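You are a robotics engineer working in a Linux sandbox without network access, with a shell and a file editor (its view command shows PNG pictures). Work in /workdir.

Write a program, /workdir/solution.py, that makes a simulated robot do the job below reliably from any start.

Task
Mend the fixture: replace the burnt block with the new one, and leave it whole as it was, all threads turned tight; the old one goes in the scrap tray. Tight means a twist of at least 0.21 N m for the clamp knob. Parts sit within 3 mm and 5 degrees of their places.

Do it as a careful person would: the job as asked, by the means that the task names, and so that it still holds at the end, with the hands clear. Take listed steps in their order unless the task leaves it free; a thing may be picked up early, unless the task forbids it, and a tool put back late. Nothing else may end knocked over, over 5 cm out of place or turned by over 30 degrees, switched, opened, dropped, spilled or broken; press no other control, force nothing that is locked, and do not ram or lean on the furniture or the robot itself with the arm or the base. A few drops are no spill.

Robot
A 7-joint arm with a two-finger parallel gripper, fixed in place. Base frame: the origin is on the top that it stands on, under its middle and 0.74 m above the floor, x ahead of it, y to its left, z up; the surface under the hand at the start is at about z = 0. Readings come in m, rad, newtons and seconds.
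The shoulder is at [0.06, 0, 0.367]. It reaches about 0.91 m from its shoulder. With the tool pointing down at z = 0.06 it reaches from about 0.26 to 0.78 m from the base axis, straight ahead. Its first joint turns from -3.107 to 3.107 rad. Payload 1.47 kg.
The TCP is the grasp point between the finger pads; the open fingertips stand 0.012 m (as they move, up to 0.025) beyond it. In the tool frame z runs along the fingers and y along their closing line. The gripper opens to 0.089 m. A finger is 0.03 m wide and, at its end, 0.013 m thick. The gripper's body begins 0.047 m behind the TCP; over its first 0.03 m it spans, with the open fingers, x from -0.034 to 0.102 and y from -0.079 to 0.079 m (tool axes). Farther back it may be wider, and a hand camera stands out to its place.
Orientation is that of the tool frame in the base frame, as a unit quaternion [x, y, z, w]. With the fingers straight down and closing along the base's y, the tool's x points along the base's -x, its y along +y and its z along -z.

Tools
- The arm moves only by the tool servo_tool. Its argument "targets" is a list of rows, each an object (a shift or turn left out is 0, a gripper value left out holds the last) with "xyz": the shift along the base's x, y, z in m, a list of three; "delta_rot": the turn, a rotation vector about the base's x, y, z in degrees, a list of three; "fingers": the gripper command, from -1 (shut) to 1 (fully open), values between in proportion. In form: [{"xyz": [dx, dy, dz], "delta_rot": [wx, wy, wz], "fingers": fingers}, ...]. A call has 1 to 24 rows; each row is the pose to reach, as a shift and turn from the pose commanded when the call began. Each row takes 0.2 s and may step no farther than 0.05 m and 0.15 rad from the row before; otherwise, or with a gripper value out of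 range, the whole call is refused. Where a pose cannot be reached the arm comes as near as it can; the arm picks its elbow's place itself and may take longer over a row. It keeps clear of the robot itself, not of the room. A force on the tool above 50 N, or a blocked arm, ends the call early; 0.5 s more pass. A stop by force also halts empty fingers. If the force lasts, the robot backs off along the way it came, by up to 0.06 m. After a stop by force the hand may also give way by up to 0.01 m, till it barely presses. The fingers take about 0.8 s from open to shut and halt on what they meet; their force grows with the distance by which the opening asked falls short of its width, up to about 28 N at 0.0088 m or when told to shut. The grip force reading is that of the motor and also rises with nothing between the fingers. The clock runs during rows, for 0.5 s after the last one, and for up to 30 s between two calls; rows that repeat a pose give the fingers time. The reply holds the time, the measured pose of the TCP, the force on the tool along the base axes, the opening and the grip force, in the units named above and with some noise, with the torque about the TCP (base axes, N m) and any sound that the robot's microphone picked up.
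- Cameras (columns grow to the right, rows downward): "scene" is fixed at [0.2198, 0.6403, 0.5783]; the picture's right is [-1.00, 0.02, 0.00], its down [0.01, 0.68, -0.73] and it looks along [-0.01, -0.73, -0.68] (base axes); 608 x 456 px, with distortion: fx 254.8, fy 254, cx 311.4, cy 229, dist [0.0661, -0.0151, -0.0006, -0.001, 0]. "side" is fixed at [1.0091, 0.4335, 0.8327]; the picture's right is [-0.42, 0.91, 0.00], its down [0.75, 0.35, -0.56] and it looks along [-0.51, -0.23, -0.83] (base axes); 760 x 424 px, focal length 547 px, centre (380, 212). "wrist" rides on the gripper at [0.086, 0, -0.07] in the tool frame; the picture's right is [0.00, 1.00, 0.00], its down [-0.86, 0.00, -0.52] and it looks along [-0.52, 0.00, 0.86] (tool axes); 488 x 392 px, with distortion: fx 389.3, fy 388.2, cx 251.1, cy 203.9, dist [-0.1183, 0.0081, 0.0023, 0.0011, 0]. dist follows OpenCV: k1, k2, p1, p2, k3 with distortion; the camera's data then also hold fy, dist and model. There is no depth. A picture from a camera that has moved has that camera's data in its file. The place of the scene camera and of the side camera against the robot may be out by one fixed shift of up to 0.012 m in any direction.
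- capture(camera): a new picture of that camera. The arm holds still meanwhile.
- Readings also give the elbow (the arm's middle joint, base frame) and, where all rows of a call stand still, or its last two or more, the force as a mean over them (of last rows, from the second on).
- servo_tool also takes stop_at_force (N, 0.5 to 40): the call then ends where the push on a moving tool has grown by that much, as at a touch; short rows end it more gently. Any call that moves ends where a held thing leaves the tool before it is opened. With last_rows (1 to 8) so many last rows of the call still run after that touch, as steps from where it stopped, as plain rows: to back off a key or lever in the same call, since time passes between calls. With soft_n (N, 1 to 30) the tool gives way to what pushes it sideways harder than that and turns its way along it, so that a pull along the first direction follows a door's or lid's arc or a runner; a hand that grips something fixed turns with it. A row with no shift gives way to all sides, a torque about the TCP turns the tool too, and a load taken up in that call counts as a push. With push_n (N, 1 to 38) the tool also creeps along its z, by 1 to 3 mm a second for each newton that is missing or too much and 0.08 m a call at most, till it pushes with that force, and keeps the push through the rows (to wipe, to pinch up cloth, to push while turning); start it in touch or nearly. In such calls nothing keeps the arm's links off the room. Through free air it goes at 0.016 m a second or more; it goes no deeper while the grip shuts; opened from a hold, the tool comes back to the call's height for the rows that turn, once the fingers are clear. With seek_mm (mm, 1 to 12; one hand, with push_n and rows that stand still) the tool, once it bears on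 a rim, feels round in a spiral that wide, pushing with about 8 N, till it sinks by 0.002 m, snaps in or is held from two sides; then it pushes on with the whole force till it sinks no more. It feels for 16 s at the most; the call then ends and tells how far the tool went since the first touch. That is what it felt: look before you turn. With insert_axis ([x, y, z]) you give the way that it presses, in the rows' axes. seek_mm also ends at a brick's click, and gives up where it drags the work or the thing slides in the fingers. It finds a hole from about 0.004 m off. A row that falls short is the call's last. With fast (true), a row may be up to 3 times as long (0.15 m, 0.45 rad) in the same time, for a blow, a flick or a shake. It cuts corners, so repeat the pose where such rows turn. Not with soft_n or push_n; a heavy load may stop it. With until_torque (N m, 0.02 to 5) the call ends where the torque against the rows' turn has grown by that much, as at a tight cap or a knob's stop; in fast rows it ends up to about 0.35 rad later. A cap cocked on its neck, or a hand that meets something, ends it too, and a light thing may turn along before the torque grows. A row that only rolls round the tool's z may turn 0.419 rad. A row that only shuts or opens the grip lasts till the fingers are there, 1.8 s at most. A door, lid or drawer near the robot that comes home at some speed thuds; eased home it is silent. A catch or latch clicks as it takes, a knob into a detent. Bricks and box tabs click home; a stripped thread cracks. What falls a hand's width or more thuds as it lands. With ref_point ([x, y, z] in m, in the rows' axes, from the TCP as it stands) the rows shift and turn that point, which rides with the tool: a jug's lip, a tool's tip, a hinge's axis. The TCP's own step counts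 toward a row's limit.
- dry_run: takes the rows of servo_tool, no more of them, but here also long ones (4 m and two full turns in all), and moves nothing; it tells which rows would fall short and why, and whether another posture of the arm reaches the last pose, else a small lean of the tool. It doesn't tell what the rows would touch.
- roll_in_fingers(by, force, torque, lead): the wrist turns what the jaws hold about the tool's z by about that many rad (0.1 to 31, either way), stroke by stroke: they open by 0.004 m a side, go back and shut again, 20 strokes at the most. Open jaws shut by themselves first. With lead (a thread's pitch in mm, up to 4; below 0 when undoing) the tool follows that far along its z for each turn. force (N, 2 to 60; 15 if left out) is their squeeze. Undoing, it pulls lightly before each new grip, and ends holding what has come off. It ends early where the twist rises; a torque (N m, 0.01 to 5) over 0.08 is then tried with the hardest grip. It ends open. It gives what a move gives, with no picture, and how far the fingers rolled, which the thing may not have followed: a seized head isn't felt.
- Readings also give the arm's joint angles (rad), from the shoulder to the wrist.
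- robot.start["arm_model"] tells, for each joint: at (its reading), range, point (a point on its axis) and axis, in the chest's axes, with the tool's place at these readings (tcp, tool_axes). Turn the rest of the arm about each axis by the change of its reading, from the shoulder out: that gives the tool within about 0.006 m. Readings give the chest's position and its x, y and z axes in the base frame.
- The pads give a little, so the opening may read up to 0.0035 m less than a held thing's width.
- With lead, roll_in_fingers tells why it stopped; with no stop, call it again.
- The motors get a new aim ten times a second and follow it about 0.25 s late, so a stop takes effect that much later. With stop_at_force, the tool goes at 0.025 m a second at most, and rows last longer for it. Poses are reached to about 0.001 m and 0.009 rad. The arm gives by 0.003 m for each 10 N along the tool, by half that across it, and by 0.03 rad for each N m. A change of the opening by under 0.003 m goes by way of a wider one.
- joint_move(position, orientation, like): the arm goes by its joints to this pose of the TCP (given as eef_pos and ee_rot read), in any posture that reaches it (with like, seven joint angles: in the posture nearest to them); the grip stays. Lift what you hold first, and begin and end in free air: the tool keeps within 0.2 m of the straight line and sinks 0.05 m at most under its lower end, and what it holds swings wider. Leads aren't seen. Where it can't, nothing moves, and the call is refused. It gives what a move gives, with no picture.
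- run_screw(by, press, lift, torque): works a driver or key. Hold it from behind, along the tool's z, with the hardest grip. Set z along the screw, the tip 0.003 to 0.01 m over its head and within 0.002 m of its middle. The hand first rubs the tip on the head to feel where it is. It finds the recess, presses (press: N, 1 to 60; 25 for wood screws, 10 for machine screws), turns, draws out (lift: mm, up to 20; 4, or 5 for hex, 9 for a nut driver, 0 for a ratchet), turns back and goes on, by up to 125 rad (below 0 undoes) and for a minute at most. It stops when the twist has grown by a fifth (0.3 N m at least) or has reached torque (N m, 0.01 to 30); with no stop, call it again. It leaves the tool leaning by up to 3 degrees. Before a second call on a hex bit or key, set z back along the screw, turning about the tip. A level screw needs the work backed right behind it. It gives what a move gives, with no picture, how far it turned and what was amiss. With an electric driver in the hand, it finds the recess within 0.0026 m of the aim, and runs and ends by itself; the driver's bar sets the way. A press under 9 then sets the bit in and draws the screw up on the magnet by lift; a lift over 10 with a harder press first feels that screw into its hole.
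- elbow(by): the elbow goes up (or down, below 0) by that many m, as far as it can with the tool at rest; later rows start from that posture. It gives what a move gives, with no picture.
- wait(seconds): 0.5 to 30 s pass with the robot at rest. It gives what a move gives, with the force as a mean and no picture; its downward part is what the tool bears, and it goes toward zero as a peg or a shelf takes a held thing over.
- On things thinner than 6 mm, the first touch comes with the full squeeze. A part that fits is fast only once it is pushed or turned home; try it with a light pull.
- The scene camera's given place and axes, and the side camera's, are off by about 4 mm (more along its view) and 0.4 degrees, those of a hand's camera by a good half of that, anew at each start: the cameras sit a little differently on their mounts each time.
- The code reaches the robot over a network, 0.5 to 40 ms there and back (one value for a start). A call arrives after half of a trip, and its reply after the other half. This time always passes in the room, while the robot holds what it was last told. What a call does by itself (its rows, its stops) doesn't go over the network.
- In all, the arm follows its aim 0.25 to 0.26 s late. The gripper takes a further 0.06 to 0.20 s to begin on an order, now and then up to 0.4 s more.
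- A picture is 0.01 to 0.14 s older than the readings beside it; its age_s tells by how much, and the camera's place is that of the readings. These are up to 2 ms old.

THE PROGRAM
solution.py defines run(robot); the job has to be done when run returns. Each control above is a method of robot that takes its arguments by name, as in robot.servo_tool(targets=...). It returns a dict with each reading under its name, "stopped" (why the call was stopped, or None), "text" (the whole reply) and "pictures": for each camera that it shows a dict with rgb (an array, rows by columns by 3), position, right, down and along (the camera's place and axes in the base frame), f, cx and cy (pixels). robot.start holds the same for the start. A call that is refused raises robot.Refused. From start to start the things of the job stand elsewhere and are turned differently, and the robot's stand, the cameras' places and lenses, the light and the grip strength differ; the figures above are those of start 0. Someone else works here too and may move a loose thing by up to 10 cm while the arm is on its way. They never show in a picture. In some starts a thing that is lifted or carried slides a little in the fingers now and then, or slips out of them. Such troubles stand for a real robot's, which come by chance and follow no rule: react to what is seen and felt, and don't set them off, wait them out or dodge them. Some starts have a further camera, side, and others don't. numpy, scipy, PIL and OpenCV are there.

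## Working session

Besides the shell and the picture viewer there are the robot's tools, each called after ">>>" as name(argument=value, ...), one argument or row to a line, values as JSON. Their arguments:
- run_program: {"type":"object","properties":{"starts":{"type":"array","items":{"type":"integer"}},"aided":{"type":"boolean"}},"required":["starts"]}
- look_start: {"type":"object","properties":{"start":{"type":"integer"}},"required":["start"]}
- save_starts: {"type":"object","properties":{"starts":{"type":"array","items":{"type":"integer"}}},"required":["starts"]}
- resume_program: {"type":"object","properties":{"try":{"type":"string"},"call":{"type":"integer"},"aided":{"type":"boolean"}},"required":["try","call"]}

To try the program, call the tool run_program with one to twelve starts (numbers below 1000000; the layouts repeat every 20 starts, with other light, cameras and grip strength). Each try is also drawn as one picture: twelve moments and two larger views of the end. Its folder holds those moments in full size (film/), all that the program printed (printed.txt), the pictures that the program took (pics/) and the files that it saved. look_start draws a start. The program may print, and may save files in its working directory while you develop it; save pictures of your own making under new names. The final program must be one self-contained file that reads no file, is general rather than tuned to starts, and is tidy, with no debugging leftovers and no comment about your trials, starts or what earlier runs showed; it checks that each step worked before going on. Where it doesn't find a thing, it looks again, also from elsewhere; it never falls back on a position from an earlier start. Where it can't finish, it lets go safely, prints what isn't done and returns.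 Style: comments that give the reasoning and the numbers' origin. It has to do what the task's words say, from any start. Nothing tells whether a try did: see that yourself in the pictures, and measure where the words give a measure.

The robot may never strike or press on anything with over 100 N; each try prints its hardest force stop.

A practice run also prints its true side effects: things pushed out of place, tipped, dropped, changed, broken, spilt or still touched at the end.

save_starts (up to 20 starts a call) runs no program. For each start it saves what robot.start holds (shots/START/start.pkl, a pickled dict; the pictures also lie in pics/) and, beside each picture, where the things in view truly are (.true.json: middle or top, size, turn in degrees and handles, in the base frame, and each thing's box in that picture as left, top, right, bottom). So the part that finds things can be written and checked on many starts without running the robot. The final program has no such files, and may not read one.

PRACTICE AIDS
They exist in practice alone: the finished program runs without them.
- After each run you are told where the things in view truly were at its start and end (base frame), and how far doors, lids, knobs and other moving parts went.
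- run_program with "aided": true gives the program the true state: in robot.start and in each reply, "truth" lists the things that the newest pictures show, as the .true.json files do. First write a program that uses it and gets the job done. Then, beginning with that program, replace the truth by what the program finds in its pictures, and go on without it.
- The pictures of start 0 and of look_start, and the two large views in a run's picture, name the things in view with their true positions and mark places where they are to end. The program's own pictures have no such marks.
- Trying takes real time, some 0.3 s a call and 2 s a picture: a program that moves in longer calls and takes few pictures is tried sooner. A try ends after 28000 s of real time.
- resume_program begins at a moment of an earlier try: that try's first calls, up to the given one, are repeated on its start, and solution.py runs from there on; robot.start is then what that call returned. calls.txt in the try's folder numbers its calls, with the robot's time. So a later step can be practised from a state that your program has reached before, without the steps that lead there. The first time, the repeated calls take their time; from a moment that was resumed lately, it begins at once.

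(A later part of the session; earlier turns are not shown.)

```bash
cd /workdir/dev; cat p3_job.py
```

```text
# ---------------------------------------------------------------- handling

# The hand's lean about its closing line (above 0 the camera goes up) at which it clears the bench.
LEAN_RANGE = (-35 * DEG, 56 * DEG)


def proper_grip(shape, yaw=0.0):
    """The tool, in the thing's frame: square over its middle, closing across its width."""
    return pointing_down((0, 0, shape.tips + fingertip(shape.size[1])), yaw)


def setting_down(grip):
    """The tool's orientation that sets a held thing down upright, or else as near to that as
    a quarter turn allows; and how many quarter turns it will then lack."""
    pitch = np.arctan2(grip[0, 2], -grip[2, 2])
    options = [(abs(quarters), abs(lean), lean) for quarters in (-2, -1, 0, 1, 2)
               for lean in [pitch + quarters * np.pi / 2] if abs(lean - np.clip(lean, *LEAN_RANGE)) < 3 * DEG]
    quarters, _, lean = min(options)
    return pointing_down((0, 0, 0), 0) @ pose(turn=(0, lean, 0)), quarters


def makeshift_grips(shape, T):
    """Grips (tool pose, width, cost) for a thing that lies toppled, askew or out of straight reach."""
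    if shape.is_round:
        across = np.arctan2(T[2, 1], T[2, 0]) + np.pi / 2
        lines = [(apply(level(0, 0, across + k * 30 * DEG), (1, 0, 0)), shape.size[1]) for k in range(12)]
    else:
        lines = [(sign * np.eye(3)[k], shape.size[k]) for k in (0, 1) for sign in (1, -1) if shape.size[k] < 0.06]
    shifts = np.insert(grid(*[np.arange(-24, 25, 1.5) * MM] * 2), 1, 0, axis=1)
    for (line, width), lean in itertools.product(lines, (0, 8, -8, 15, -15, 25, -25, 35, -35, 45, 55)):
        y = T[:3, :3] @ line
        if abs(y[2]) > np.sin(28 * DEG):
            continue
        z = unit(y * y[2] - UP)
        tool = np.eye(4)
        tool[:3] = np.c_[np.cross(y, z), y, z, apply(T, shape.handle.mean(0))]
        tool = backed_off(tool @ pose(turn=(0, lean * DEG, 0)), fingertip(width))
        grip = inv(tool) @ T
        later, quarters = setting_down(grip)
        # Shift the pads to cover most of the handle, yet stay off the bench both now and when setting down.
        tips = np.vstack([finger_points(width), finger_points(width + 2 * PLAY)])
        now, then = (apply(R, tips)[:, 2].min() + shifts @ R[2, :3] - shape.lowest(R @ grip) for R in (tool, later))
        handle = apply(grip, shape.handle)[None] - shifts[:, None]
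        covered = ((np.abs(handle[..., 0]) < 15 * MM) & (np.abs(handle[..., 2] - fingertip(width) + 14 * MM) < 14 * MM)).mean(1)
        # Higher or to one side, they may clear the tray's floor or the fixture's base.
        for margin, aside in grid((2, 7, POCKET_FLOOR + 1), (0, -7, 7, -14, 14)) * MM:
            merit = (covered - 40 * np.abs(shifts[:, 0] - aside)) * (now > margin) * (then > 2 * MM)
            if merit.max() > 0.15:
                yield tool @ pose(shifts[merit.argmax()]), width, 3 + 3 * quarters - 2 * merit.max() + 50 * abs(aside)
    if shape is PLATE and tilt(T) < 50 * DEG:       # by its bridge, from inside its recesses: that needs no room round it
        for yaw in (-90 * DEG, 90 * DEG):
            yield T @ pointing_down((0, 0, 8 * MM + fingertip(BRIDGE * MM)), yaw), BRIDGE * MM, 2


class Hands(Bench):
    """Picking things up and putting them down."""

    def choose_grip(self, thing, seats):
        """The best grip as (tool pose, width): the proper one if it can be had, and can then reach a seat."""
        shape, T = thing.shape, thing.pose
        options = []
        if tilt(T) < 20 * DEG:
            for yaw in np.arange(0, 360, 30 if shape.is_round else 180) * DEG:
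                grip = proper_grip(shape, yaw)
                awkward = min((abs(lean_and_twist(seat @ grip)[1]) > TWIST) * 2 + k / 2 for k, seat in enumerate(seats))
                options.append((T @ grip, shape.size[1], awkward))

        def effort(option):
            tool, width, cost = option
            return cost + max(self.effort(backed_off(tool, by), width + 2 * PLAY) for by in (0, 0.03))

        best = min(options, key=effort, default=None)
        if best is None or effort(best) > 2.5:
            best = min(options + list(makeshift_grips(shape, T)), key=effort, default=None)
        if best is None or effort(best) == np.inf:
            raise Trouble(f'the fingers have no room at the {thing.name}')
        return best[:2]

    def distance_to_others(self, thing, T):
        """How far the thing, lying at T, would be from everything else, as seen from above."""
        outline = apply(T, thing.shape.points) * (1, 1, 0) + 2 * MM * UP
        return min(solid.distance(apply(inv(S), outline)).min()
                   for solid, S in self.solids([other for other in self.things if other is not thing]))

    def pick(self, thing, views, seats):
        """Grip the thing that the views have just shown, and lift it clear."""
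        arm, shape = self.arm, thing.shape
        tool, width = self.choose_grip(thing, seats)
        depth = apply(inv(tool) @ thing.pose, shape.corners)[:, 2].min()
        arm.set_opening(width + 2 * PLAY)
        self.travel(backed_off(tool, fingertip(arm.opening) - depth + 12 * MM))
        # A last look from just above: it gives a second line of sight, and someone may have moved the thing.
        views = views + [self.look(thing)]
        T = fit_at_rest(shape, views, thing.pose)
        if likeness(shape, views, T) < LIKELY:
            raise Trouble(f'the {thing.name} is no longer as it was')
        if shape.is_round:      # the fit can't tell its turn about its own axis
            T = T @ level(0, 0, -heading(inv(thing.pose) @ T))
        tool, thing.pose = T @ inv(thing.pose) @ tool, T
        self.close_on(thing, tool, width)
        self.lift()

    def close_on(self, thing, tool, width):
        arm = self.arm
        above = arm.tool
        if arm.feel_to(tool, 4):        # a fingertip is on something: grip just over that
            arm.feel_to(backed_off(arm.tool, 1 * MM), 10)
        else:
            arm.settle(tool)
        if norm(arm.tool[:3, 3] - tool[:3, 3]) < 8 * MM:
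            arm.set_opening(0)
            if abs(arm.opening - width) < 3.5 * MM:
                self.held, arm.grip = thing, inv(arm.tool) @ thing.pose
                arm.grip[1, 3] -= apply(arm.grip, thing.shape.middle)[1]      # the fingers centre it
                return
            arm.set_opening(width + 2 * PLAY)
        self.failed.append(tool)
        arm.feel_to(above, 15)
        raise Trouble(f'the fingers did not get hold of the {thing.name}')

    def lift(self):
        """Straight up, gently in case it is caught, till the load is well clear of everything."""
        arm = self.arm
        by = next((by for by in np.arange(15, 90, 2) * MM if self.clearance([raised(arm.tool, by)])[0] > 12 * MM), 0.09)
        goal = pulled_in(raised(arm.tool, by))
        stopped = arm.feel_to(goal, 15)
        if stopped and arm.opening > 8 * MM:
            arm.do('wait', seconds=0.8)
        self.check_load()
        if stopped and goal[2, 3] - arm.tool[2, 3] > 5 * MM:
            thing = self.held
            self.let_go()
            raise Trouble(f'the {thing.name} is caught')

    def measure_grip(self, view):
        """See how the load sits in the fingers. The pads leave it free only to slide between them."""
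        shape, arm = self.held.shape, self.arm

        def fitted(slide, spread):
            start = nudged(arm.grip, np.array(slide), (0, 0, shape.tips + 3 * MM))
            T = fit_edges(shape, [view], lambda x: view.tool @ nudged(start, x, shape.middle), spread)
            return likeness(shape, [view], T), inv(view.tool) @ T

        best = fitted(np.zeros(6), (1.5 * MM, 0.7 * MM, 1.5 * MM, 1 * DEG, 3 * DEG, 1.5 * DEG))
        if best[0] < SURE:
            loose = (8 * MM, 0.7 * MM, 8 * MM, 1.5 * DEG, 15 * DEG, 1.5 * DEG)
            slid = max((fitted((x * MM, 0, z * MM, 0, pitch * DEG, 0), loose)
                        for x, z, pitch in grid((-6, 0, 6), (0, 6), (-20, 0, 20))), key=lambda match: match[0])
            best = slid if slid[0] > best[0] + 0.08 else best
        if best[0] >= LIKELY:
            arm.grip = best[1]
        return best[0] >= LIKELY

    def let_go(self):
        """Open the fingers and draw them off the thing."""
        arm, thing = self.arm, self.held
        thing.pose, self.held = arm.tool @ arm.grip, None
        depth = apply(arm.grip, thing.shape.corners)[:, 2].min()
        arm.set_opening(arm.opening + 2 * PLAY)
        arm.feel_to(pulled_in(backed_off(arm.tool, fingertip(arm.opening) - depth + 20 * MM)), 15)

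    def set_down(self, spots, in_tray=False):
        """Lower the load at the best of these (xy, yaw, outward lean, cost) till it rests, and let go."""
        arm, shape = self.arm, self.held.shape

        def tool_at(xy, yaw, lean):
            T = pose(turn=lean * np.cross(outward(np.r_[xy, 0]), UP)) @ level(0, 0, yaw) @ setting_down(arm.grip)[0] @ arm.grip
            return raised(shape.resting(T, xy), in_tray * TRAY_FLOOR * MM) @ inv(arm.grip)

        least, best = np.inf, None
        for *spot, cost in sorted(spots, key=lambda spot: spot[-1]):
            if cost < least:
                effort = cost + self.effort(raised(tool_at(*spot), 3 * MM), arm.opening + 2 * PLAY, gap=0)
                if effort < least:
                    least, best = effort, spot
        if best is None:
            raise Trouble(f'there is no room to set the {self.held.name} down')
        self.travel(pulled_in(raised(tool_at(*best), 15 * MM + in_tray * TRAY.size[2])))
        above, view = arm.tool, self.look(self.held)
        sure = self.measure_grip(view)
        if in_tray and view.share('mat', apply(self.tray.pose, TRAY_FACE)) > 0.1:
            print('the scrap tray is no longer where it was')
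            return self.park()          # to look for it with an empty hand
        tool = tool_at(*best)
        arm.feel_to(raised(tool, above[2, 3] - tool[2, 3]), 6)
        arm.feel_to(raised(tool, -8 * MM), 4)
        self.check_load()
        if sure and arm.tool[2, 3] - tool[2, 3] > 6 * MM:
            self.failed.append(raised(tool, 3 * MM))
            arm.feel_to(above, 15)
            raise Trouble(f'something lies where the {self.held.name} was to go')
        self.let_go()

    def park(self):
        """Set the load down on bare mat: near by, in easy reach, and with up to 5 cm of room round it."""
        arm, shape = self.arm, self.held.shape
        cells = np.insert(bench_cells(MAP_CELL), 2, 2 * MM, axis=2)
        room = (cv2.distanceTransform(self.free.astype(np.uint8), cv2.DIST_L2, 5) - 0.5) * MAP_CELL
        for solid, T in self.solids(self.things) + [(solid, np.eye(4)) for solid in STAND]:
            room[self.free] = np.minimum(room[self.free], solid.distance(apply(inv(T), cells[self.free])))
        places = cells[::3, ::3][room[::3, ::3] > 25 * MM][:, :2]
        far = norm(places - SHOULDER[:2], axis=1)
        costs = 3 * norm(places - arm.tool[:2, 3], axis=1) + 10 * np.abs(far - np.clip(far, 0.32, 0.58))
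        aside = arm.opening / 2 + PLAY + 13 * MM
        fingertips = grid((-15 * MM, 15 * MM), (-aside, aside), (fingertip(arm.opening),))

        def room_round(points):
            at = ((places[:, None] + points[:, :2] - BENCH_CORNER) / MAP_CELL).round().astype(int)
            return room[tuple(np.clip(at, 0, np.array(room.shape) - 1).T)].min(0)

        spots = []
        for turn in np.arange(-180, 180, 15) * DEG:
            yaw = heading(arm.tool) + np.pi + turn
            T = shape.resting(level(0, 0, yaw) @ setting_down(arm.grip)[0] @ arm.grip, np.zeros(2))
            left = np.minimum(room_round(apply(T, shape.points)), room_round(apply(T @ inv(arm.grip), fingertips)) + 10 * MM)
            spots += [(xy, yaw, 0, cost + 0.2 * abs(turn) - 25 * min(gap, 0.05))
                      for xy, cost, gap in zip(places, costs, left) if gap > 14 * MM and cost < 3]
        self.set_down(spots)

    def scrap(self):
        """Lay the load on the floor of the scrap tray; a leaning hand reaches farther."""
        spots = [(apply(self.tray.pose, offset)[:2], heading(self.tray.pose) + k * np.pi / 2, lean, 20 * norm(offset) + lean)
                 for offset in grid((-24, 0, 24), (-14, 0, 14), (0,)) * MM for k in range(4)
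                 for lean in np.array([0, 6, 12, 18, 25]) * DEG]
        self.set_down(spots, in_tray=True)

    def fit(self, seats, stages):
        """Lower the load into the best of its seats. stages: the heights (mm) of its foot at which it engages."""
        arm, shape = self.arm, self.held.shape
        clear = (stages[0] + 12) * MM - seats[0][2, 3]

        def effort(k):
            if np.arccos(-np.clip(arm.grip[2, 2], -1, 1)) > 12 * DEG:
                return np.inf
            return k / 2 * (not shape.is_round) + self.effort(raised(seats[k] @ inv(arm.grip), clear))

        k = min(range(len(seats)), key=effort)
        crosswise = abs(arm.opening - shape.size[1]) < 3.5 * MM and (shape.is_round or abs(arm.grip[1, 1]) > 0.9)
        if effort(k) == np.inf or not crosswise:
            return self.park()          # to take it again with a better grip
        self.travel(raised(seats[k] @ inv(arm.grip), clear))
        above = arm.tool
        if not self.measure_grip(self.look(self.held)) or effort(k) == np.inf:
            return self.park()
        seated = seats[k] @ inv(arm.grip)
        tips = apply(seated, finger_points(arm.opening))[:, 2].min() - seats[k][2, 3]
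        if tips < shape.tips - 4 * MM:
            return self.park()

        def short():
            self.check_load()
            return arm.tool[2, 3] - seated[2, 3] > 2 * MM

        for stage in stages:
            goal = raised(seated, (stage + 2.5) * MM - seats[k][2, 3])
            if arm.feel_to(goal, 5):
                break
            arm.settle(goal, about=arm.grip[:3, 3])
        arm.feel_to(raised(seated, -3 * MM), 5)
        if short():
            arm.do('servo_tool', targets=[{}] * 2, push_n=8, seek_mm=3)
        if short():
            arm.feel_to(above, 15)
            self.check_load()
            raise Trouble(f'the {self.held.name} did not go in')
        self.let_go()


# ---------------------------------------------------------------- the job

TIGHT = 0.21            # N m, as the task asks
TIGHTEN_TO = 0.36       # a mean of eight readings is good to 0.04 N m, so this leaves a safe margin


class Job(Hands):

    def persist(self, step, tries=12):
        """Repeat a step till it says that it is done."""
        for _ in range(tries):
            try:
                if step():
                    return
            except Trouble as trouble:
                print(f'{trouble}; trying again')
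        raise Stuck('it kept going wrong')

    def bring(self, thing, is_there, put, seats=(np.eye(4),)):
        """Move a thing till a fresh look shows it where it belongs."""
        def step():
            if not self.held:
                views = self.locate(thing)
                if is_there(thing.pose):
                    return True
                if thing is self.knob and self.on_thread(thing.pose):
                    self.unscrew()
                else:
                    self.pick(thing, views, seats)
            if self.held:
                put()
            return False

        self.persist(step, 16)

    def put_aside(self, thing):
        self.bring(thing, lambda T: self.distance_to_others(thing, T) > 8 * MM, self.park)

    def in_tray(self, T):
        """Looks at the tray afresh; that is done now, as a load is never to be carried high."""
        self.locate(self.tray)
        offset = apply(inv(self.tray.pose) @ T, BURNT.corners)
        return (np.abs(offset[:, :2]) < TRAY.size[:2] / 2 + 2 * MM).all() and offset[:, 2].min() < 10 * MM

    @staticmethod
    def sits_at(T, seat):
        """Well within the task's 3 mm and 5 degrees; the blocks and the plate look alike when turned end for end."""
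        return (norm(T[:2, 3] - seat[:2, 3]) < 2.5 * MM and abs(T[2, 3] - seat[2, 3]) < 2 * MM
                and tilt(T) < 3 * DEG and abs(wrapped(heading(T) - heading(seat), np.pi)) < 4.5 * DEG)

    def on_thread(self, T):
        return norm(T[:2, 3] - self.frame[:2, 3]) < 3.5 * MM and T[2, 3] < (THREAD_START + 2.5) * MM and tilt(T) < 10 * DEG

    def grip_knob(self, twist=0.0):
        """Put the open fingers round the knob, with the tool's axis on the stud's."""
        arm = self.arm
        tool = tool_pose(np.r_[self.frame[:2, 3], self.knob.pose[2, 3] + proper_grip(KNOB)[2, 3]], twist)
        arm.set_opening(KNOB.size[1] + 2 * PLAY)
        self.travel(raised(tool, 30 * MM))
        if arm.feel_to(tool, 5):
            arm.feel_to(raised(tool, 30 * MM), 15)
            raise Trouble('the fingers met something on their way round the knob')
        arm.settle(tool)

    def leave_knob(self):
        self.arm.set_opening(KNOB.size[1] + 2 * PLAY)
        self.arm.feel_to(raised(self.arm.tool, 35 * MM), 15)

    def unscrew(self):
        """One spell of undoing, about 2.5 turns; ends holding the knob if it has come off."""
        arm = self.arm
        self.grip_knob()
        start = arm.tool[2, 3]
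        stopped = arm.do('roll_in_fingers', by=-31, lead=-PITCH, force=25)
        self.knob.pose = level(*self.frame[:2, 3], 0, min(self.knob.pose[2, 3] + arm.tool[2, 3] - start, STUD_TOP * MM))
        if stopped and abs(arm.opening - KNOB.size[1]) < 3.5 * MM:
            arm.set_opening(0)
            self.held, arm.grip = self.knob, inv(proper_grip(KNOB))
            self.lift()
        else:
            self.leave_knob()

    def tighten(self):
        """One spell of doing the knob up; says whether it is now tight and down on the plate."""
        arm = self.arm
        self.put_knob_on()
        self.grip_knob()
        start = arm.tool[2, 3]
        stopped = arm.do('roll_in_fingers', by=31, lead=PITCH, torque=0.2, force=25)
        self.knob.pose = self.seat(max((self.knob.pose[2, 3] + arm.tool[2, 3] - start) / MM, KNOB_SEAT))
        self.leave_knob()
        if not stopped:
            return False
        self.locate(self.knob)
        if self.knob.pose[2, 3] > (KNOB_SEAT + 2.5) * MM:
            self.put_aside(self.knob)
            raise Trouble('the knob jammed before it was down')
        return self.turn_home()

    def turn_home(self):
        """The roll's own stop acts on single readings, which chatter by 0.1 N m: go on by their mean."""
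        arm = self.arm
        self.grip_knob(-1.0)
        idle = []
        for _ in range(8):
            arm.do('wait', seconds=0.5)
            idle.append(arm.reply['wrist_torque'][2])
        arm.set_opening(0)
        readings, turned_by = [0.0] * 8, 0
        while turned_by < 120 and np.mean(readings[-8:]) < TIGHTEN_TO:
            step = 3.0 if np.mean(readings[-3:]) < 0.15 else 1.25       # near the end a degree adds 0.015 N m
            if arm.do('servo_tool', targets=[{'delta_rot': [0, 0, -step]}]):
                break
            turned_by += step
            readings.append(arm.reply['wrist_torque'][2] - np.mean(idle))
        self.torque = np.mean(readings[-8:])
        self.leave_knob()
        return self.torque >= TIGHTEN_TO

    def put_knob_on(self):
        seats = [self.seat(THREAD_START) @ level(0, 0, k * 30 * DEG) for k in range(12)]
        self.bring(self.knob, self.on_thread, lambda: self.fit(seats, [STUD_TOP]), seats)

    def put_in_seat(self, thing, seat, stages):
        seats = [seat, seat @ level(0, 0, np.pi)]
        self.bring(thing, lambda T: self.sits_at(T, seat), lambda: self.fit(seats, stages), seats)

    def steps(self):
        return [
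            ('find the fixture, the new block and the tray', lambda: self.persist(lambda: self.survey() or True, 3)),
            ('take the knob off', lambda: self.put_aside(self.knob)),
            ('take the plate off', lambda: self.put_aside(self.plate)),
            ('scrap the burnt block', lambda: self.bring(self.burnt, self.in_tray, self.scrap)),
            ('fit the new block', lambda: self.put_in_seat(self.new, self.seat(POCKET_FLOOR, self.pocket), [RIM_TOP])),
            ('check the other block', lambda: self.put_in_seat(self.sound, self.seat(POCKET_FLOOR, -self.pocket), [RIM_TOP])),
            ('put the plate on', lambda: self.put_in_seat(self.plate, self.seat(PLATE_SEAT), [STUD_TOP, POCKET_FLOOR + 20])),
            ('put the knob on and tighten it', lambda: self.persist(self.tighten)),
        ]

    def withdraw(self):
        """Leave nothing in the hand, and the hand clear."""
        try:
            if self.held:
                self.persist(lambda: not self.held or self.park(), 3)
        except Stuck:
            self.arm.feel_to(raised(self.arm.tool, -self.arm.tool[2, 3]), 4)
            self.let_go()
        self.rise()


def run(robot):
    job = Job(robot)
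    steps = job.steps()
    try:
        while steps:
            steps[0][1]()
            print('done:', steps.pop(0)[0])
        print(f'The fixture is mended; the knob took {job.torque:.2f} N m.')
    except Stuck as reason:
        print(f'Stopped, as {reason}. Not done: {", ".join(name for name, _ in steps)}.')
    job.withdraw()
```

```bash
cd /workdir/dev; sed -n 1,330p p1_vision.py
```

```text
"""Mend the test fixture: swap its burnt block for the new one.

The order is the leaflet's, first backwards and then forwards: knob off, guide
plate off, burnt block into the scrap tray, new block in, plate on, knob tight.

Things are found by colour, then measured by fitting their edges to pictures of
the hand camera, which is first calibrated on the bolted-down fixture. Whatever
is loose is looked at again just before it is gripped, measured again in the
fingers before it is fitted, and checked after it is let go.

Units are metres and radians. A pose is a 4 x 4 matrix; a thing's own frame
lies in the middle of its foot, with x along its length and z up.
"""
import itertools

import cv2
import numpy as np
from numpy.linalg import inv, norm
from scipy.spatial import ConvexHull, cKDTree
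from scipy.spatial.transform import Rotation

MM = 1e-3
DEG = np.pi / 180
UP = np.array([0.0, 0.0, 1.0])


# ---------------------------------------------------------------- poses

def pose(xyz=(0, 0, 0), turn=(0, 0, 0)):
    """The pose of a shift and a rotation vector."""
    T = np.eye(4)
    T[:3, :3] = cv2.Rodrigues(np.array(turn, float))[0]
    T[:3, 3] = xyz
    return T


def level(x, y, yaw, z=0.0):
    return pose((x, y, z), (0, 0, yaw))


def pointing_down(xyz, yaw):
    """A tool pose with the fingers down; the camera looks along the heading yaw."""
    return pose(xyz, (0, 0, yaw)) @ pose(turn=(0, np.pi, 0))


def apply(T, points):
    return np.asarray(points) @ T[:3, :3].T + T[:3, 3]


def raised(T, by):
    return pose((0, 0, by)) @ T


def nudged(T, step, about=(0, 0, 0)):
    """T shifted and turned along the base axes, about a point of its own frame."""
    centre = apply(T, about)
    return pose(centre + step[:3], step[3:6]) @ pose(-centre) @ T


def turn_between(A, B):
    return Rotation.from_matrix(B[:3, :3] @ A[:3, :3].T).as_rotvec()


def heading(T):
    return np.arctan2(T[1, 0], T[0, 0])


def tilt(T):
    return np.arccos(np.clip(T[2, 2], -1, 1))


def wrapped(angle, period=2 * np.pi):
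    return (angle + period / 2) % period - period / 2


def unit(v):
    return v / np.maximum(norm(v, axis=-1, keepdims=True), 1e-12)


def grid(*axes):
    return np.array(list(itertools.product(*axes)), float)


# ---------------------------------------------------------------- shapes

class Solid:
    """A convex body, given by its corners in millimetres."""

    def __init__(self, corners):
        self.corners = np.array(corners, float) * MM
        self.planes = np.unique(ConvexHull(self.corners).equations.round(7), axis=0)

    def distance(self, points):
        """A lower bound on the distance of points from it; negative inside."""
        return (points @ self.planes[:, :3].T + self.planes[:, 3]).max(-1)

    def blocks(self, points, eye, behind=False):
        """Which points it hides from the eye (with behind: or is the backdrop of)."""
        height = points @ self.planes[:, :3].T + self.planes[:, 3] + 0.1 * MM
        rate = unit(eye - points) @ self.planes[:, :3].T
        rate[np.abs(rate) < 1e-9] = 1e-9
        cut = -height / rate
        enter = np.where(rate < 0, cut, -np.inf).max(1)
        leave = np.where(rate > 0, cut, np.inf).min(1)
        return leave > (enter if behind else np.maximum(enter, 0))


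def box(length, width, z0, z1, x=0, y=0):
    return Solid(grid((x - length / 2, x + length / 2), (y - width / 2, y + width / 2), (z0, z1)))


def circle(diameter, z, sides=24):
    angle = np.arange(sides) * 2 * np.pi / sides
    return np.c_[diameter / 2 * np.cos(angle), diameter / 2 * np.sin(angle), np.full(sides, z)]


def turned(*rings):
    """A body of revolution from (diameter, height) pairs."""
    return Solid(np.vstack([circle(d, z) for d, z in rings]))


def rectangle(length, width, z, x=0):
    return np.array([(x + i * length / 2, j * width / 2, z) for i, j in ((-1, -1), (1, -1), (1, 1), (-1, 1))])


def along_loop(corners, spacing):
    """Evenly spaced points on a closed polygon, and its direction at each."""
    sides = np.roll(corners, -1, 0) - corners
    ends = np.cumsum(norm(sides, axis=1))
    at = np.arange(spacing / 2, ends[-1], spacing)
    k = np.searchsorted(ends, at)
    way = unit(sides)[k]
    return corners[k] + sides[k] - way * (ends[k] - at)[:, None], way


class Shape:
    """A thing as convex solids, plus the creases (closed loops, mm) that show on it.

    colours: for each solid, the colours that it may show; the first of all is the thing's own.
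    handle: the box (mm) that the pads may bear on. tips: the fingertips' height (mm) over
    its foot in the proper grip. rests: the turns (degrees) in which it can come to lie.
    floors: the heights (mm) at which it is expected to. tint: weights of red, green and blue
    that set it off from all round it. walls: its true build, if it is hollow. marks: patches
    (mm) on its top that look alike, and tell the top from the underside.
    """

    def __init__(self, colours, solids, creases=(), is_round=False, handle=None, tips=0, rests=(), floors=(0,),
                 tint=None, walls=None, marks=()):
        self.colours, self.solids, self.is_round = [names.split() for names in colours], solids, is_round
        self.tint, self.walls, self.marks = tint, walls or solids, np.array(marks) * MM
        self.upended = pose((0, 0, solids[0].corners[:, 2].max()), (np.pi, 0, 0))   # leaves its body in place
        self.creases = [np.array(loop) * MM for loop in creases]
        self.corners = np.vstack([s.corners for s in solids])
        self.middle = (self.corners.min(0) + self.corners.max(0)) / 2
        self.size = np.ptp(self.corners, axis=0)
        self.tips, self.floors = tips * MM, floors
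        self.rests = [np.eye(4)] + [pose(turn=np.array(turn) * DEG) for turn in rests]
        # Corners alone would let the stud pass through the middle of the long plate.
        spread = grid(np.linspace(-1, 1, 15), (-1, 0, 1), (0,)) * np.ptp(solids[0].corners, axis=0) / 2
        self.points = self.corners if is_round else np.vstack([self.corners, spread])
        if handle:
            self.handle = grid(*np.linspace(handle.corners.min(0), handle.corners.max(0), 5).T)

    def lowest(self, T):
        return apply(T, self.corners)[:, 2].min()

    def off_floor(self, T):
        """How far it is over the nearest of its floors."""
        return min(self.lowest(T) - np.array(self.floors) * MM, key=abs)

    def resting(self, T, xy):
        """The pose T, shifted so that it lies on the bench with its middle at xy."""
        return pose((*(xy - apply(T, self.middle)[:2]), -self.lowest(T))) @ T

    def edges(self, view, T):
        """Points of the edges that the view should show, the edges' directions, and which are on the outline."""
        to_camera = inv(view.pose) @ T
        eye = inv(to_camera)[:3, 3]
        spacing = 3 * norm(eye - self.middle) / view.focal[0]       # about every third pixel
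        points, ways = [], []
        for solid in self.solids:
            q = apply(to_camera, solid.corners)
            rim = cv2.convexHull((q[:, :2] / np.maximum(q[:, 2:], 1e-3)).astype('f'), returnPoints=False)
            p, w = along_loop(solid.corners[rim.ravel()], spacing)
            keep = np.ones(len(p), bool)
            for other in self.solids:
                if other is not solid:      # a part's outline hardly shows against the part itself
                    keep &= ~other.blocks(p, eye, behind=bool(self.colours))
            points.append(p[keep])
            ways.append(w[keep])
        outline = cKDTree(view.pixels(apply(T, np.vstack(points))))
        for loop in self.creases:
            p, w = along_loop(loop, spacing)
            keep = outline.query(view.pixels(apply(T, p)))[0] > 4   # closer edges blur into one
            for solid in self.solids:
                if solid.distance(loop).max() > -0.5 * MM:          # a recess is not hidden by its host
                    keep &= ~solid.blocks(p, eye)
            points.append(p[keep])
            ways.append(w[keep])
        points, ways = np.vstack(points), np.vstack(ways)
        keep = view.shows(apply(T, points))
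        return points[keep], ways[keep], (np.arange(len(points)) < outline.n)[keep]


# The parts' sizes (mm) were measured in pictures of the hand camera.
POCKET_X = 52           # both pockets, from the stud
POCKET_FLOOR = 16       # the top of the base
RIM_TOP = 21
PLATE_SEAT = 30         # the plate lies on the blocks' shoulders and the stud's collar
KNOB_SEAT = 42
STUD_TOP = 54
THREAD_START = 49.5     # height of the knob's foot when it rests on the first turn
PITCH = 1.25            # an M8 stud
BRIDGE = 56             # between the plate's two recesses, which are 34 mm wide and 5 mm deep
TRAY_FLOOR = 4

BASE = box(188, 88, 0, POCKET_FLOOR)
STUD = turned((8, 0), (8, STUD_TOP))
FRAME = [BASE, STUD, turned((16, 0), (16, PLATE_SEAT))] + [box(54, 40, 0, RIM_TOP, x) for x in (-POCKET_X, POCKET_X)]
PATCH = grid(*[np.linspace(-1, 1, 9)] * 2, (0,))
PINS = [centre + 1.8 * PATCH for centre in grid(np.linspace(-12.5, 12.5, 6), (-6, 6), (20.3,))]
# On a block the fingertips must stay above its pocket's rim, 5 mm over its foot.
BLOCK_BUILD = dict(
    solids=[box(44, 30, 0, 14), Solid(np.vstack([rectangle(32, 20, 14), rectangle(32, 20, 18.5), rectangle(29, 17, 20)]))],
    creases=[rectangle(44, 30, z) for z in (0, 14)] + [rectangle(14, 30, x, 7)[:, ::-1] for x in (-22, 22)],
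    handle=box(44, 30, 0, 14), tips=6.8, rests=[(90, 0, 0), (0, 90, 0), (180, 0, 0)], tint=(0.4, 0.8, -1.2), marks=PINS)
BLOCK = Shape(['orange', 'orange'], floors=(0, POCKET_FLOOR), **BLOCK_BUILD)
BURNT = Shape(['orange black', 'black'], floors=(0, TRAY_FLOOR, POCKET_FLOOR), **BLOCK_BUILD)
RECESS_SIDES = [((x, 18, 12) + 4 * PATCH) * (1, side, 1) for x in (-66, -52, -38, 38, 52, 66) for side in (-1, 1)]
PLATE = Shape(['white'], [box(174, 54, 0, 12)],
              [loop for z in (0, 12) for loop in (rectangle(174, 54, z), circle(9.8, z))]
              + [rectangle(33, 21, z, x) for x in (-POCKET_X, POCKET_X) for z in (0, 7)],
              handle=box(30, 54, 0, 12), tips=2, floors=(0, PLATE_SEAT), marks=RECESS_SIDES)
KNOB = Shape(['black', 'black'], [turned((20, 0), (20, 17)), turned((32, 17), (32, 27.4), (18, 29.4), (2, 30))],
             is_round=True, handle=box(10, 10, 15, 28), tips=10, rests=[(90, 0, 0), (70, 0, 0), (180, 0, 0)])
TRAY = Shape(['red white orange black'],
             [Solid([corner for z in (0, 27.5) for size in ((128.5, 99), (119, 108.5)) for corner in rectangle(*size, z)])],
             tint=(1, -1, 0), walls=[box(130, 110, 0, TRAY_FLOOR)] + [box(5, 110, 0, 28, x=x) for x in (-62.5, 62.5)]
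             + [box(130, 5, 0, 28, y=y) for y in (-52.5, 52.5)])
TRAY_FACE = grid(np.linspace(-58, 58, 9), np.linspace(-48, 48, 9), (TRAY_FLOOR,)) * MM
FIXTURE = Shape([], [BASE, box(174, 54, PLATE_SEAT, KNOB_SEAT)],
                [rectangle(174, 54, KNOB_SEAT)]
                + [rectangle(33, 21, PLATE_SEAT + 7, x) for x in (-POCKET_X, POCKET_X)])
# The leaflet is a board that leans back by 30 degrees over its foot; its front faces -y.
LEAFLET = Shape([], [Solid([(x, y, z) for x in (-210, 210) for y, z in ((-97, 0), (-93, 0), (54, 265), (58, 263))]),
                     box(420, 193, 0, 3)])


def fingertip(opening):
    """How far the fingertips stand beyond the TCP (felt on the bench at six openings)."""
    return np.interp(opening, np.array([0, 18, 31, 53, 71, 89]) * MM,
                     np.array([24.3, 25.2, 24.9, 22.9, 18.6, 12.4]) * MM)


def finger_solids(opening):
    """Each finger's pad and, behind it, its wider links, in the tool frame."""
    tip, half = fingertip(opening) / MM, opening / 2 / MM
    return [solid for side in (-1, 1) for solid in (
        box(32, 14, tip - 60, tip, y=side * (half + 7)),
        box(36, 30, tip - 65, tip - 28, y=side * (half + 19)))]


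# ---------------------------------------------------------------- pictures

def camera_pose(picture):
    T = np.eye(4)
    T[:3, :3] = Rotation.from_matrix(np.array([picture[k] for k in ('right', 'down', 'along')]).T).as_matrix()
    T[:3, 3] = picture['position']
    return T


def colour_masks(rgb):
    """Sort the pixels by colour, with the green bench mat as white balance and grey card."""
    smooth = cv2.GaussianBlur(rgb.astype('f'), (0, 0), 1.0) + 4
    ratios = np.log(smooth[..., 1:2] / smooth[..., ::2])            # log G/R and log G/B
    greenish = (ratios.mean(2) > 0.05) & (ratios[..., 0] > 0.03) & (np.abs(ratios[..., 1] - 0.07) < 0.13)
    mat_ratios, mat_light = np.array([0.14, 0.07]), 140.0           # the mat in neutral light
    if greenish.mean() > 0.02:
        mat_ratios = np.median(ratios[greenish], axis=0)
        mat_light = np.median(smooth[..., 1][greenish])
    a, b = np.moveaxis(ratios - mat_ratios, 2, 0)                   # the mat is at 0, grey at (-0.13, -0.07)
    light = smooth.max(2) / mat_light
    mat = (a + b > -0.9 * mat_ratios.mean()) & (a > -0.09) & (np.abs(b) < 0.12) & (light > 0.3)
    blue = (b < -0.17) & (a > 0.02) & (light > 0.3)
    red, green, blue_part = np.exp(-a - 0.14), 1.0, np.exp(-b - 0.07)
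    hue = (red - green) / np.maximum(red - blue_part, 1e-3)         # yellow 0.1, orange 0.45, red 1
    vivid = red - np.minimum(blue_part, green) > 0.25 * red
    grey = ~mat & ~blue & ~vivid
    relief = np.abs(light - cv2.blur(light, (9, 9)))
    return {'mat': mat, 'white': grey & (light > 0.72), 'black': grey & (light <= 0.72),
            'orange': vivid & (hue > 0.27) & (hue < 0.72),
            'red': vivid & (hue > 0.8) & (red > 1.3),
            'print': ~mat & (cv2.dilate(relief, np.ones((15, 15), np.uint8)) > 0.15)}


class View:
    """A picture with its camera. For the hand camera also the tool's pose and the fingers."""

    def __init__(self, picture, mount=None, correction=None, opening=0.0):
        self.rgb = np.asarray(picture['rgb'])[..., :3]
        self.height, self.width = self.rgb.shape[:2]
        self.focal = np.array([picture['f'], picture.get('fy', picture['f'])], float)
        self.centre = np.array([picture['cx'], picture['cy']], float)
        self.lens = np.array(picture.get('dist', np.zeros(5)), float)
        self.given = self.pose = camera_pose(picture)
        self.masks = colour_masks(self.rgb)
        self.screens = []                                           # (solid, pose) of all that hides edges
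        self.open = np.ones((self.height, self.width), bool)        # where the hand is not in the way
        if mount is not None:
            self.pose = self.given @ correction
            self.tool = self.given @ inv(mount)
            self.cover(finger_solids(opening), self.tool)

    def cover(self, solids, T):
        """Leave out what these solids, right in front of the lens, hide."""
        self.screens += [(solid, T) for solid in solids]
        self.open &= ~self.silhouette(solids, T, grow=5)

    def lens_pixels(self, q):
        """Pixels of points in the camera's frame (OpenCV's lens model)."""
        x, y = np.moveaxis(q[..., :2] / np.maximum(q[..., 2:], 1e-3), -1, 0)
        k1, k2, p1, p2, k3 = self.lens
        # The polynomial folds back far outside the picture, so it is held at the corners' radius.
        r2 = np.minimum(x * x + y * y, 1.3 * np.sum((self.centre / self.focal) ** 2))
        gain = 1 + r2 * (k1 + r2 * (k2 + r2 * k3))
        bent = np.stack([x * gain + 2 * p1 * x * y + p2 * (r2 + 2 * x * x),
                         y * gain + 2 * p2 * x * y + p1 * (r2 + 2 * y * y)], -1)
        return np.clip(bent * self.focal + self.centre, -4000, 4000)

    def pixels(self, points):
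```

```bash
cd /workdir/dev; sed -n 330,660p p1_vision.py
```

```text
    def pixels(self, points):
        return self.lens_pixels(apply(inv(self.pose), points))

    def point_at(self, pixel, z):
        """Where a pixel's ray meets the height z; None if it doesn't."""
        matrix = np.array([[self.focal[0], 0, self.centre[0]], [0, self.focal[1], self.centre[1]], [0, 0, 1]])
        flat = cv2.undistortPoints(np.array([[pixel]], float), matrix, self.lens).ravel()
        ray = self.pose[:3, :3] @ np.r_[flat, 1]
        return self.pose[:3, 3] + ray * (z - self.pose[2, 3]) / ray[2] if ray[2] < -0.1 else None

    def inside(self, uv, border):
        return (uv >= border).all(-1) & (uv <= (self.width - 1 - border, self.height - 1 - border)).all(-1)

    def shows(self, points):
        """Which points are in the picture and not behind anything known."""
        seen = self.inside(self.pixels(points), 5)
        for solid, T in self.screens:
            back = inv(T)
            seen &= ~solid.blocks(apply(back, points), apply(back, self.pose[:3, 3]))
        return seen

    def sample(self, colour, points):
        """For each point: whether it is in view, and whether it has that colour there."""
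        uv = self.pixels(points)
        u, v = np.moveaxis(np.clip(uv.round().astype(int), 0, (self.width - 1, self.height - 1)), -1, 0)
        seen = self.inside(uv, 1) & self.open[v, u]
        return seen, seen & self.masks[colour][v, u]

    def share(self, colour, points):
        """Of the points in view, the share that has that colour."""
        seen, has = self.sample(colour, points)
        return has.sum() / max(seen.sum(), 1)

    def silhouette(self, solids, T, grow=0):
        canvas = np.zeros((self.height, self.width), np.uint8)
        to_camera = inv(self.pose) @ T
        for solid in solids:
            uv = self.lens_pixels(apply(to_camera, solid.corners))
            cv2.fillConvexPoly(canvas, cv2.convexHull((uv * 8).astype(np.int32)), 1, shift=3)
        if grow:
            canvas = cv2.dilate(canvas, np.ones((2 * grow + 1,) * 2, np.uint8))
        return canvas.view(bool)

    def find_edges(self, uv, normal, reach, tint, outline):
        """The offset (px) and strength of the best colour step within reach, across each edge point.
        With a tint only that counts, and on an outline it must fall outward."""
        steps = np.arange(-reach - 1.5, reach + 1.51, 0.5)
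        image, profile = self.rgb.astype('f'), 0
        for aside in (-1.5, 0, 1.5):            # averaged along the edge against the grain
            at = (uv + aside * normal[:, ::-1] * (1, -1))[:, None] + steps[:, None] * normal[:, None]
            profile = profile + cv2.remap(image, at.astype('f'), None, cv2.INTER_CUBIC,
                                          borderMode=cv2.BORDER_REPLICATE) / 3
        fall = profile[:, :-2] - profile[:, 2:]
        slope = norm(fall, axis=2)
        if tint:
            slope[outline] = np.maximum(fall[outline] @ tint, 0)
        before, here, after, steps = slope[:, :-2], slope[:, 1:-1], slope[:, 2:], steps[2:-2]
        peaks = here * ((here > before) & (here >= after))
        best = np.arange(len(uv)), (peaks * np.exp(-0.5 * (steps / reach) ** 2)).argmax(1)
        vertex = 0.25 * (before - after) / np.minimum(before - 2 * here + after, -1e-6)
        return steps[best[1]] + np.clip(vertex[best], -0.25, 0.25), peaks[best]


# ---------------------------------------------------------------- fitting

EDGE_CONTRAST = 6       # grey levels a pixel; the mat's own grain stays below this


def edge_matches(shape, view, T, reach):
    """Model edge points, the picture's edges next to them, their normals, and how many were sought."""
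    points, ways, outline = shape.edges(view, T)
    if not len(points):
        return points, np.zeros((0, 2)), np.zeros((0, 2)), 0
    uv = view.pixels(apply(T, points))
    normal = unit(view.pixels(apply(T, points + 0.1 * MM * ways)) - uv)[:, ::-1] * (1, -1)
    offset, strength = view.find_edges(uv, normal, reach, shape.tint, outline)
    found = strength > EDGE_CONTRAST
    return points[found], (uv + offset[:, None] * normal)[found], normal[found], len(points)


def agreement(shape, views, T):
    """The share of the shape's edges that lie on an edge of the picture, in the worst view."""
    shares = []
    near = 1.2 if len(views) == 1 else 2.0      # px; views disagree by what the calibration leaves
    for view in views:
        points, uv, _, sought = edge_matches(shape, view, T, 3)
        shares.append(np.sum(norm(view.pixels(apply(T, points)) - uv, axis=1) < near) / max(sought, 20))
    return min(shares)


def fit_edges(shape, views, model, spread, reaches=(7, 5, 3, 2, 2)):
    """Robust Gauss-Newton on edge distances. model(x) sets the cameras and returns the
    thing's pose; spread is how far each entry of x may be expected to stray from 0."""
    spread = np.array(spread, float)
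    x = np.zeros(len(spread))

    def misses(x):
        T = model(x * spread)
        return np.concatenate([((view.pixels(apply(T, p)) - uv) * n).sum(1)
                               for view, (p, uv, n, _) in zip(views, matches)])

    for reach in reaches:
        T = model(x * spread)
        matches = [edge_matches(shape, view, T, reach) for view in views]
        if sum(len(m[0]) for m in matches) < 12:
            break
        miss = misses(x)
        slope = np.stack([(misses(x + 1e-3 * e) - miss) / 1e-3 for e in np.eye(len(x))], 1)
        step = np.zeros(len(x))
        for _ in range(6):
            # Neighbouring points err together, so each counts as good to 2 px only.
            weighted = slope.T / (1 + ((miss + slope @ step) / (0.3 * reach)) ** 2) / 2 ** 2
            step = -np.linalg.solve(weighted @ slope + np.eye(len(x)), weighted @ miss + x)
        x = x + step
    return model(x * spread)


# How far a fit may shift (x, y, z) and turn (about x, y, z) a thing.
LYING_FLAT = (20 * MM, 20 * MM, 0.05 * MM, 0.03 * DEG, 0.03 * DEG, 20 * DEG)
LEVEL = (20 * MM, 20 * MM, 20 * MM, 0.03 * DEG, 0.03 * DEG, 20 * DEG)
ANY_WAY = (20 * MM,) * 3 + (20 * DEG,) * 3


def fit_pose(shape, views, T, spread, **options):
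    return fit_edges(shape, views, lambda x: nudged(T, x, shape.middle), spread, **options)


def levelled(shape, T):
    """T, tipped by the least angle that makes one of its axes plumb."""
    axes = np.vstack([T[:3, :3].T, -T[:3, :3].T])
    up = axes[axes[:, 2].argmax()]
    return nudged(T, np.r_[0, 0, 0, unit(np.cross(up, UP)) * np.arccos(min(up[2], 1))], shape.middle)


def fit_at_rest(shape, views, T):
    """The plainest pose that explains the pictures: flat on a known floor, else level, else anyhow."""
    if shape is TRAY:
        return fit_pose(shape, views, T, LYING_FLAT, reaches=(12, 8, 5, 3, 2))
    free = fit_pose(shape, views, T, ANY_WAY)
    needed = agreement(shape, views, free) - 0.08 + 0.05 * min(shape.lowest(free) / MM, 0)     # nothing is under the bench
    for start in (T, free):
        flat = fit_pose(shape, views, levelled(shape, start), LEVEL)
        trials = [flat]
        if abs(shape.off_floor(flat)) < 4 * MM:
            trials.insert(0, fit_pose(shape, views, raised(flat, -shape.off_floor(flat)), LYING_FLAT, reaches=(4, 3, 2)))
        for trial in trials:
            if agreement(shape, views, trial) >= needed:
                return trial
    return free


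def wrong_face(shape, views, T):
    """Top and underside have the same outline; says whether the pictures show the other one than T has up.
    In the mean picture of the marks, less any even slope, a top spans 13 grey levels or more, an underside 1."""
    upright = T[2, 2] > 0
    if not shape.marks.size or abs(T[2, 2]) < 0.7 or (shape is BURNT and upright):
        return False
    spans = []
    for view in views:
        marks = [patch for patch in apply(T, shape.marks * (1, 1, upright)) if view.shows(patch[[0, -1]]).all()]
        if len(marks) >= 3:
            mean = cv2.remap(view.rgb.astype('f').mean(2), view.pixels(marks).astype('f'), None, cv2.INTER_LINEAR).mean(0)
            slope = PATCH + UP
            spans.append(np.ptp(mean - slope @ np.linalg.lstsq(slope, mean, rcond=None)[0]))
    return bool(spans) and (max(spans) > 6) != upright


def colour_share(shape, view, T):
    """The share of the thing's pixels that have its colours, in its worst solid."""
    left = view.open
    eye = apply(inv(T), view.pose[:3, 3])
    distance = [abs(solid.corners[:, 2].mean() - eye[2]) for solid in shape.solids]     # they are stacked along z
    whole = np.count_nonzero(view.silhouette(shape.solids, T) & left)
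    shares = []
    for k in np.argsort(distance):
        drawn = view.silhouette([shape.solids[k]], T) & left
        left = left & ~drawn
        if np.count_nonzero(drawn) > max(0.25 * whole, 30):
            shares.append(np.any([view.masks[colour][drawn] for colour in shape.colours[k]], axis=0).mean())
    return min(shares, default=0.0)


def likeness(shape, views, T):
    """0 to 1: how well both edges and colours bear out the pose."""
    return agreement(shape, views, T) * min(1.0, min(colour_share(shape, view, T) for view in views) / 0.6)


SURE, LIKELY, FAINT = 0.85, 0.55, 0.35      # likeness of a clean match, a usable one, and one worth a second look


def climb(score, T, steps, about):
    """Pattern search for the pose of highest score; steps are rows of shift and turn."""
    best = score(T)
    for scale in (1, 0.5, 0.25):
        for _ in range(12):
            start = best
            for step, sign in itertools.product(steps, (scale, -scale)):
                trial = nudged(T, sign * step, about)
                value = score(trial)
                if value > best:
                    best, T = value, trial
            if best == start:
                break
    return best, T


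def blobs(view, shape, ignore=False):
    """Patches of the shape's colour and about its size: (filled mask, its middle in space)."""
    mask = view.masks[shape.colours[0][0]] & view.open & ~np.asarray(ignore)
    mask = cv2.morphologyEx(mask.astype(np.uint8), cv2.MORPH_OPEN, np.ones((2, 2), np.uint8))
    # The scorch mark cuts the burnt block's orange into pieces, up to 25 mm apart.
    gap = int(np.clip(25 * MM * view.focal[0] / view.pose[2, 3], 3, 61)) if shape is BURNT else 3
    joined = cv2.morphologyEx(mask, cv2.MORPH_CLOSE, np.ones((gap | 1,) * 2, np.uint8))
    for contour in cv2.findContours(joined, cv2.RETR_EXTERNAL, cv2.CHAIN_APPROX_SIMPLE)[0]:
        hull = cv2.convexHull(contour)
        moments = cv2.moments(hull)
        if moments['m00'] < 20:
            continue
        point = view.point_at(np.array([moments['m10'], moments['m01']]) / moments['m00'], shape.middle[2])
        if point is None or norm(point[:2]) > 1.0:      # well out of the arm's reach
            continue
        depth = apply(inv(view.pose), point)[2]
        if 0.25 < moments['m00'] * (depth / view.focal[0]) ** 2 / (shape.size[0] * shape.size[1]) < 4:
            yield cv2.fillConvexPoly(np.zeros_like(mask), hull, 1).view(bool), point


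def fit_blob(shape, view, blob, point, rest=np.eye(4), any_height=False):
    """The pose, lying as in rest, whose silhouette best covers the blob; and their overlap (0 to 1)."""
    area = np.count_nonzero(blob & view.open)

    def overlap(T):
        drawn = view.silhouette(shape.solids, T) & view.open
        both = np.count_nonzero(drawn & blob)
        return both / max(np.count_nonzero(drawn) + area - both, 1)

    T = max((shape.resting(level(0, 0, yaw) @ rest, point[:2]) for yaw in np.arange(24) * 15 * DEG), key=overlap)
    stride = shape.size[0] / 15
    steps = [(stride, 0, 0, 0, 0, 0), (0, stride, 0, 0, 0, 0), (0, 0, 0, 0, 0, 8 * DEG)]
    if any_height:
        steps.append((*(10 * MM * unit(view.pose[:3, 3] - point)), 0, 0, 0))
    return climb(overlap, T, np.array(steps), shape.middle)


def sightings(shape, views, ignore):
    """Rough poses of all that could be the shape lying on the bench, the likeliest first."""
    found = []
    ring = along_loop(rectangle(*(shape.size[:2] + 80 * MM), 0), 10 * MM)[0]
    for view in views:
        for blob, point in blobs(view, shape, ignore(view)):
            overlap, T = fit_blob(shape, view, blob, point)
            seen, mat = view.sample('mat', apply(T, ring))      # the leaflet's drawings have no mat round them
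            if overlap > 0.4:
                found.append((overlap + mat.sum() / max(seen.sum(), 1) / 2 + seen.mean() / 4, T))
    return [T for _, T in sorted(found, key=lambda entry: -entry[0])]


# ---------------------------------------------------------------- the bench from above

BENCH_CORNER, BENCH_SIZE = np.array([-0.45, -0.95]), np.array([1.55, 1.9])    # the arm's reach, and a margin


def bench_cells(cell):
    return np.moveaxis(np.indices((BENCH_SIZE / cell).astype(int)), 0, -1) * cell + BENCH_CORNER


def bench_map(views, colour, z, cell):
    """For each cell of the bench, whether some view shows the colour at the height z there."""
    points = np.insert(bench_cells(cell), 2, z, axis=2)
    return np.any([view.sample(colour, points)[1] for view in views], axis=0)


def bench_outline(views):
    """The mat's hull, as a tall solid: walls stand only beyond it."""
    cell = 10 * MM
    mat = cv2.erode(bench_map(views, 'mat', 0, cell).astype(np.uint8), np.ones((5, 5), np.uint8))     # drops specks
    points = np.vstack([bench_cells(cell)[mat > 0] / MM, circle(400, 0)[:, :2]])    # the robot stands on it, too
    return Solid(np.vstack([np.insert(points, 2, z, axis=1) for z in (-3000, 3000)]))


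def match_pattern(views, pattern, cell, yaws, bias=lambda cells, yaw: 0):
    """The best score of a pattern of (colour, weight, points in mm), and the level pose that has it."""
    pad = int(np.ceil(max(norm(points[:, :2], axis=1).max() for *_, points in pattern) * MM / cell))
    layers = [(np.pad(bench_map(views, colour, z * MM, cell), pad) * np.float32(weight / len(points)),
               points[points[:, 2] == z] * MM)
              for colour, weight, points in pattern for z in np.unique(points[:, 2])]
    cells = bench_cells(cell)
    rows, columns = cells.shape[:2]
    best = -np.inf, None
    for yaw in yaws:
        total = np.zeros((rows, columns), 'f')
        for image, points in layers:
            for i, j in (apply(level(0, 0, yaw), points)[:, :2] / cell).round().astype(int) + pad:
                total += image[i:i + rows, j:j + columns]
        total = cv2.blur(total, (3, 3)) + bias(cells, yaw)      # the blur picks the middle of a plateau
        if total.max() > best[0]:
            best = total.max(), level(*cells.reshape(-1, 2)[total.argmax()], yaw)
    return best


def find_fixture(view):
    """A white frame with a dark knob and two windows, as an island on the mat; the score is 1 at most."""
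    frame = np.vstack([grid((-78, -62, -46, -30, 30, 46, 62, 78), (-21, 21), (KNOB_SEAT,)),
                       grid((-82, 82), (-10, 10), (KNOB_SEAT,))])
    dark = np.vstack([grid((-POCKET_X - 6, -POCKET_X + 6, POCKET_X - 6, POCKET_X + 6), (0,), (PLATE_SEAT + 6,)),
                      grid((-7, 7), (-7, 7), (68,))])
    island = grid(np.linspace(-85, 85, 7), (-36, 0, 36), (POCKET_FLOOR,))
    shore = along_loop(rectangle(260, 140, 0), 30)[0]
    pattern = [('white', 0.5, frame), ('white', -0.3, dark), ('mat', -0.7, island), ('red', -0.7, island),
               ('mat', 0.5, shore)]
    return match_pattern([view], pattern, 4 * MM, np.arange(0, 180, 5) * DEG)


def find_leaflet(views, fixture):
    """The leaflet: printed paper, no mat within its outline, and mat all round its foot."""
    board = np.array([(x, -95 + 0.575 * z, z) for x, z in grid(np.linspace(-198, 198, 11), (12, 70, 130, 190, 250))])
    foot = grid(np.linspace(-198, 198, 11), (-85, 0, 85), (0,))
    pattern = [('mat', -2.0, np.vstack([board, foot])), ('mat', 1.0, along_loop(rectangle(446, 219, 0), 20)[0]),
               ('print', 0.6, board)]

    def facing_away(cells, yaw):        # it is there to be read at work
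        return -0.3 * (unit(fixture[:2, 3] - cells) @ (np.sin(yaw), -np.cos(yaw)) < 0.2)

    return match_pattern(views, pattern, 8 * MM, np.arange(0, 360, 3) * DEG, facing_away)
```

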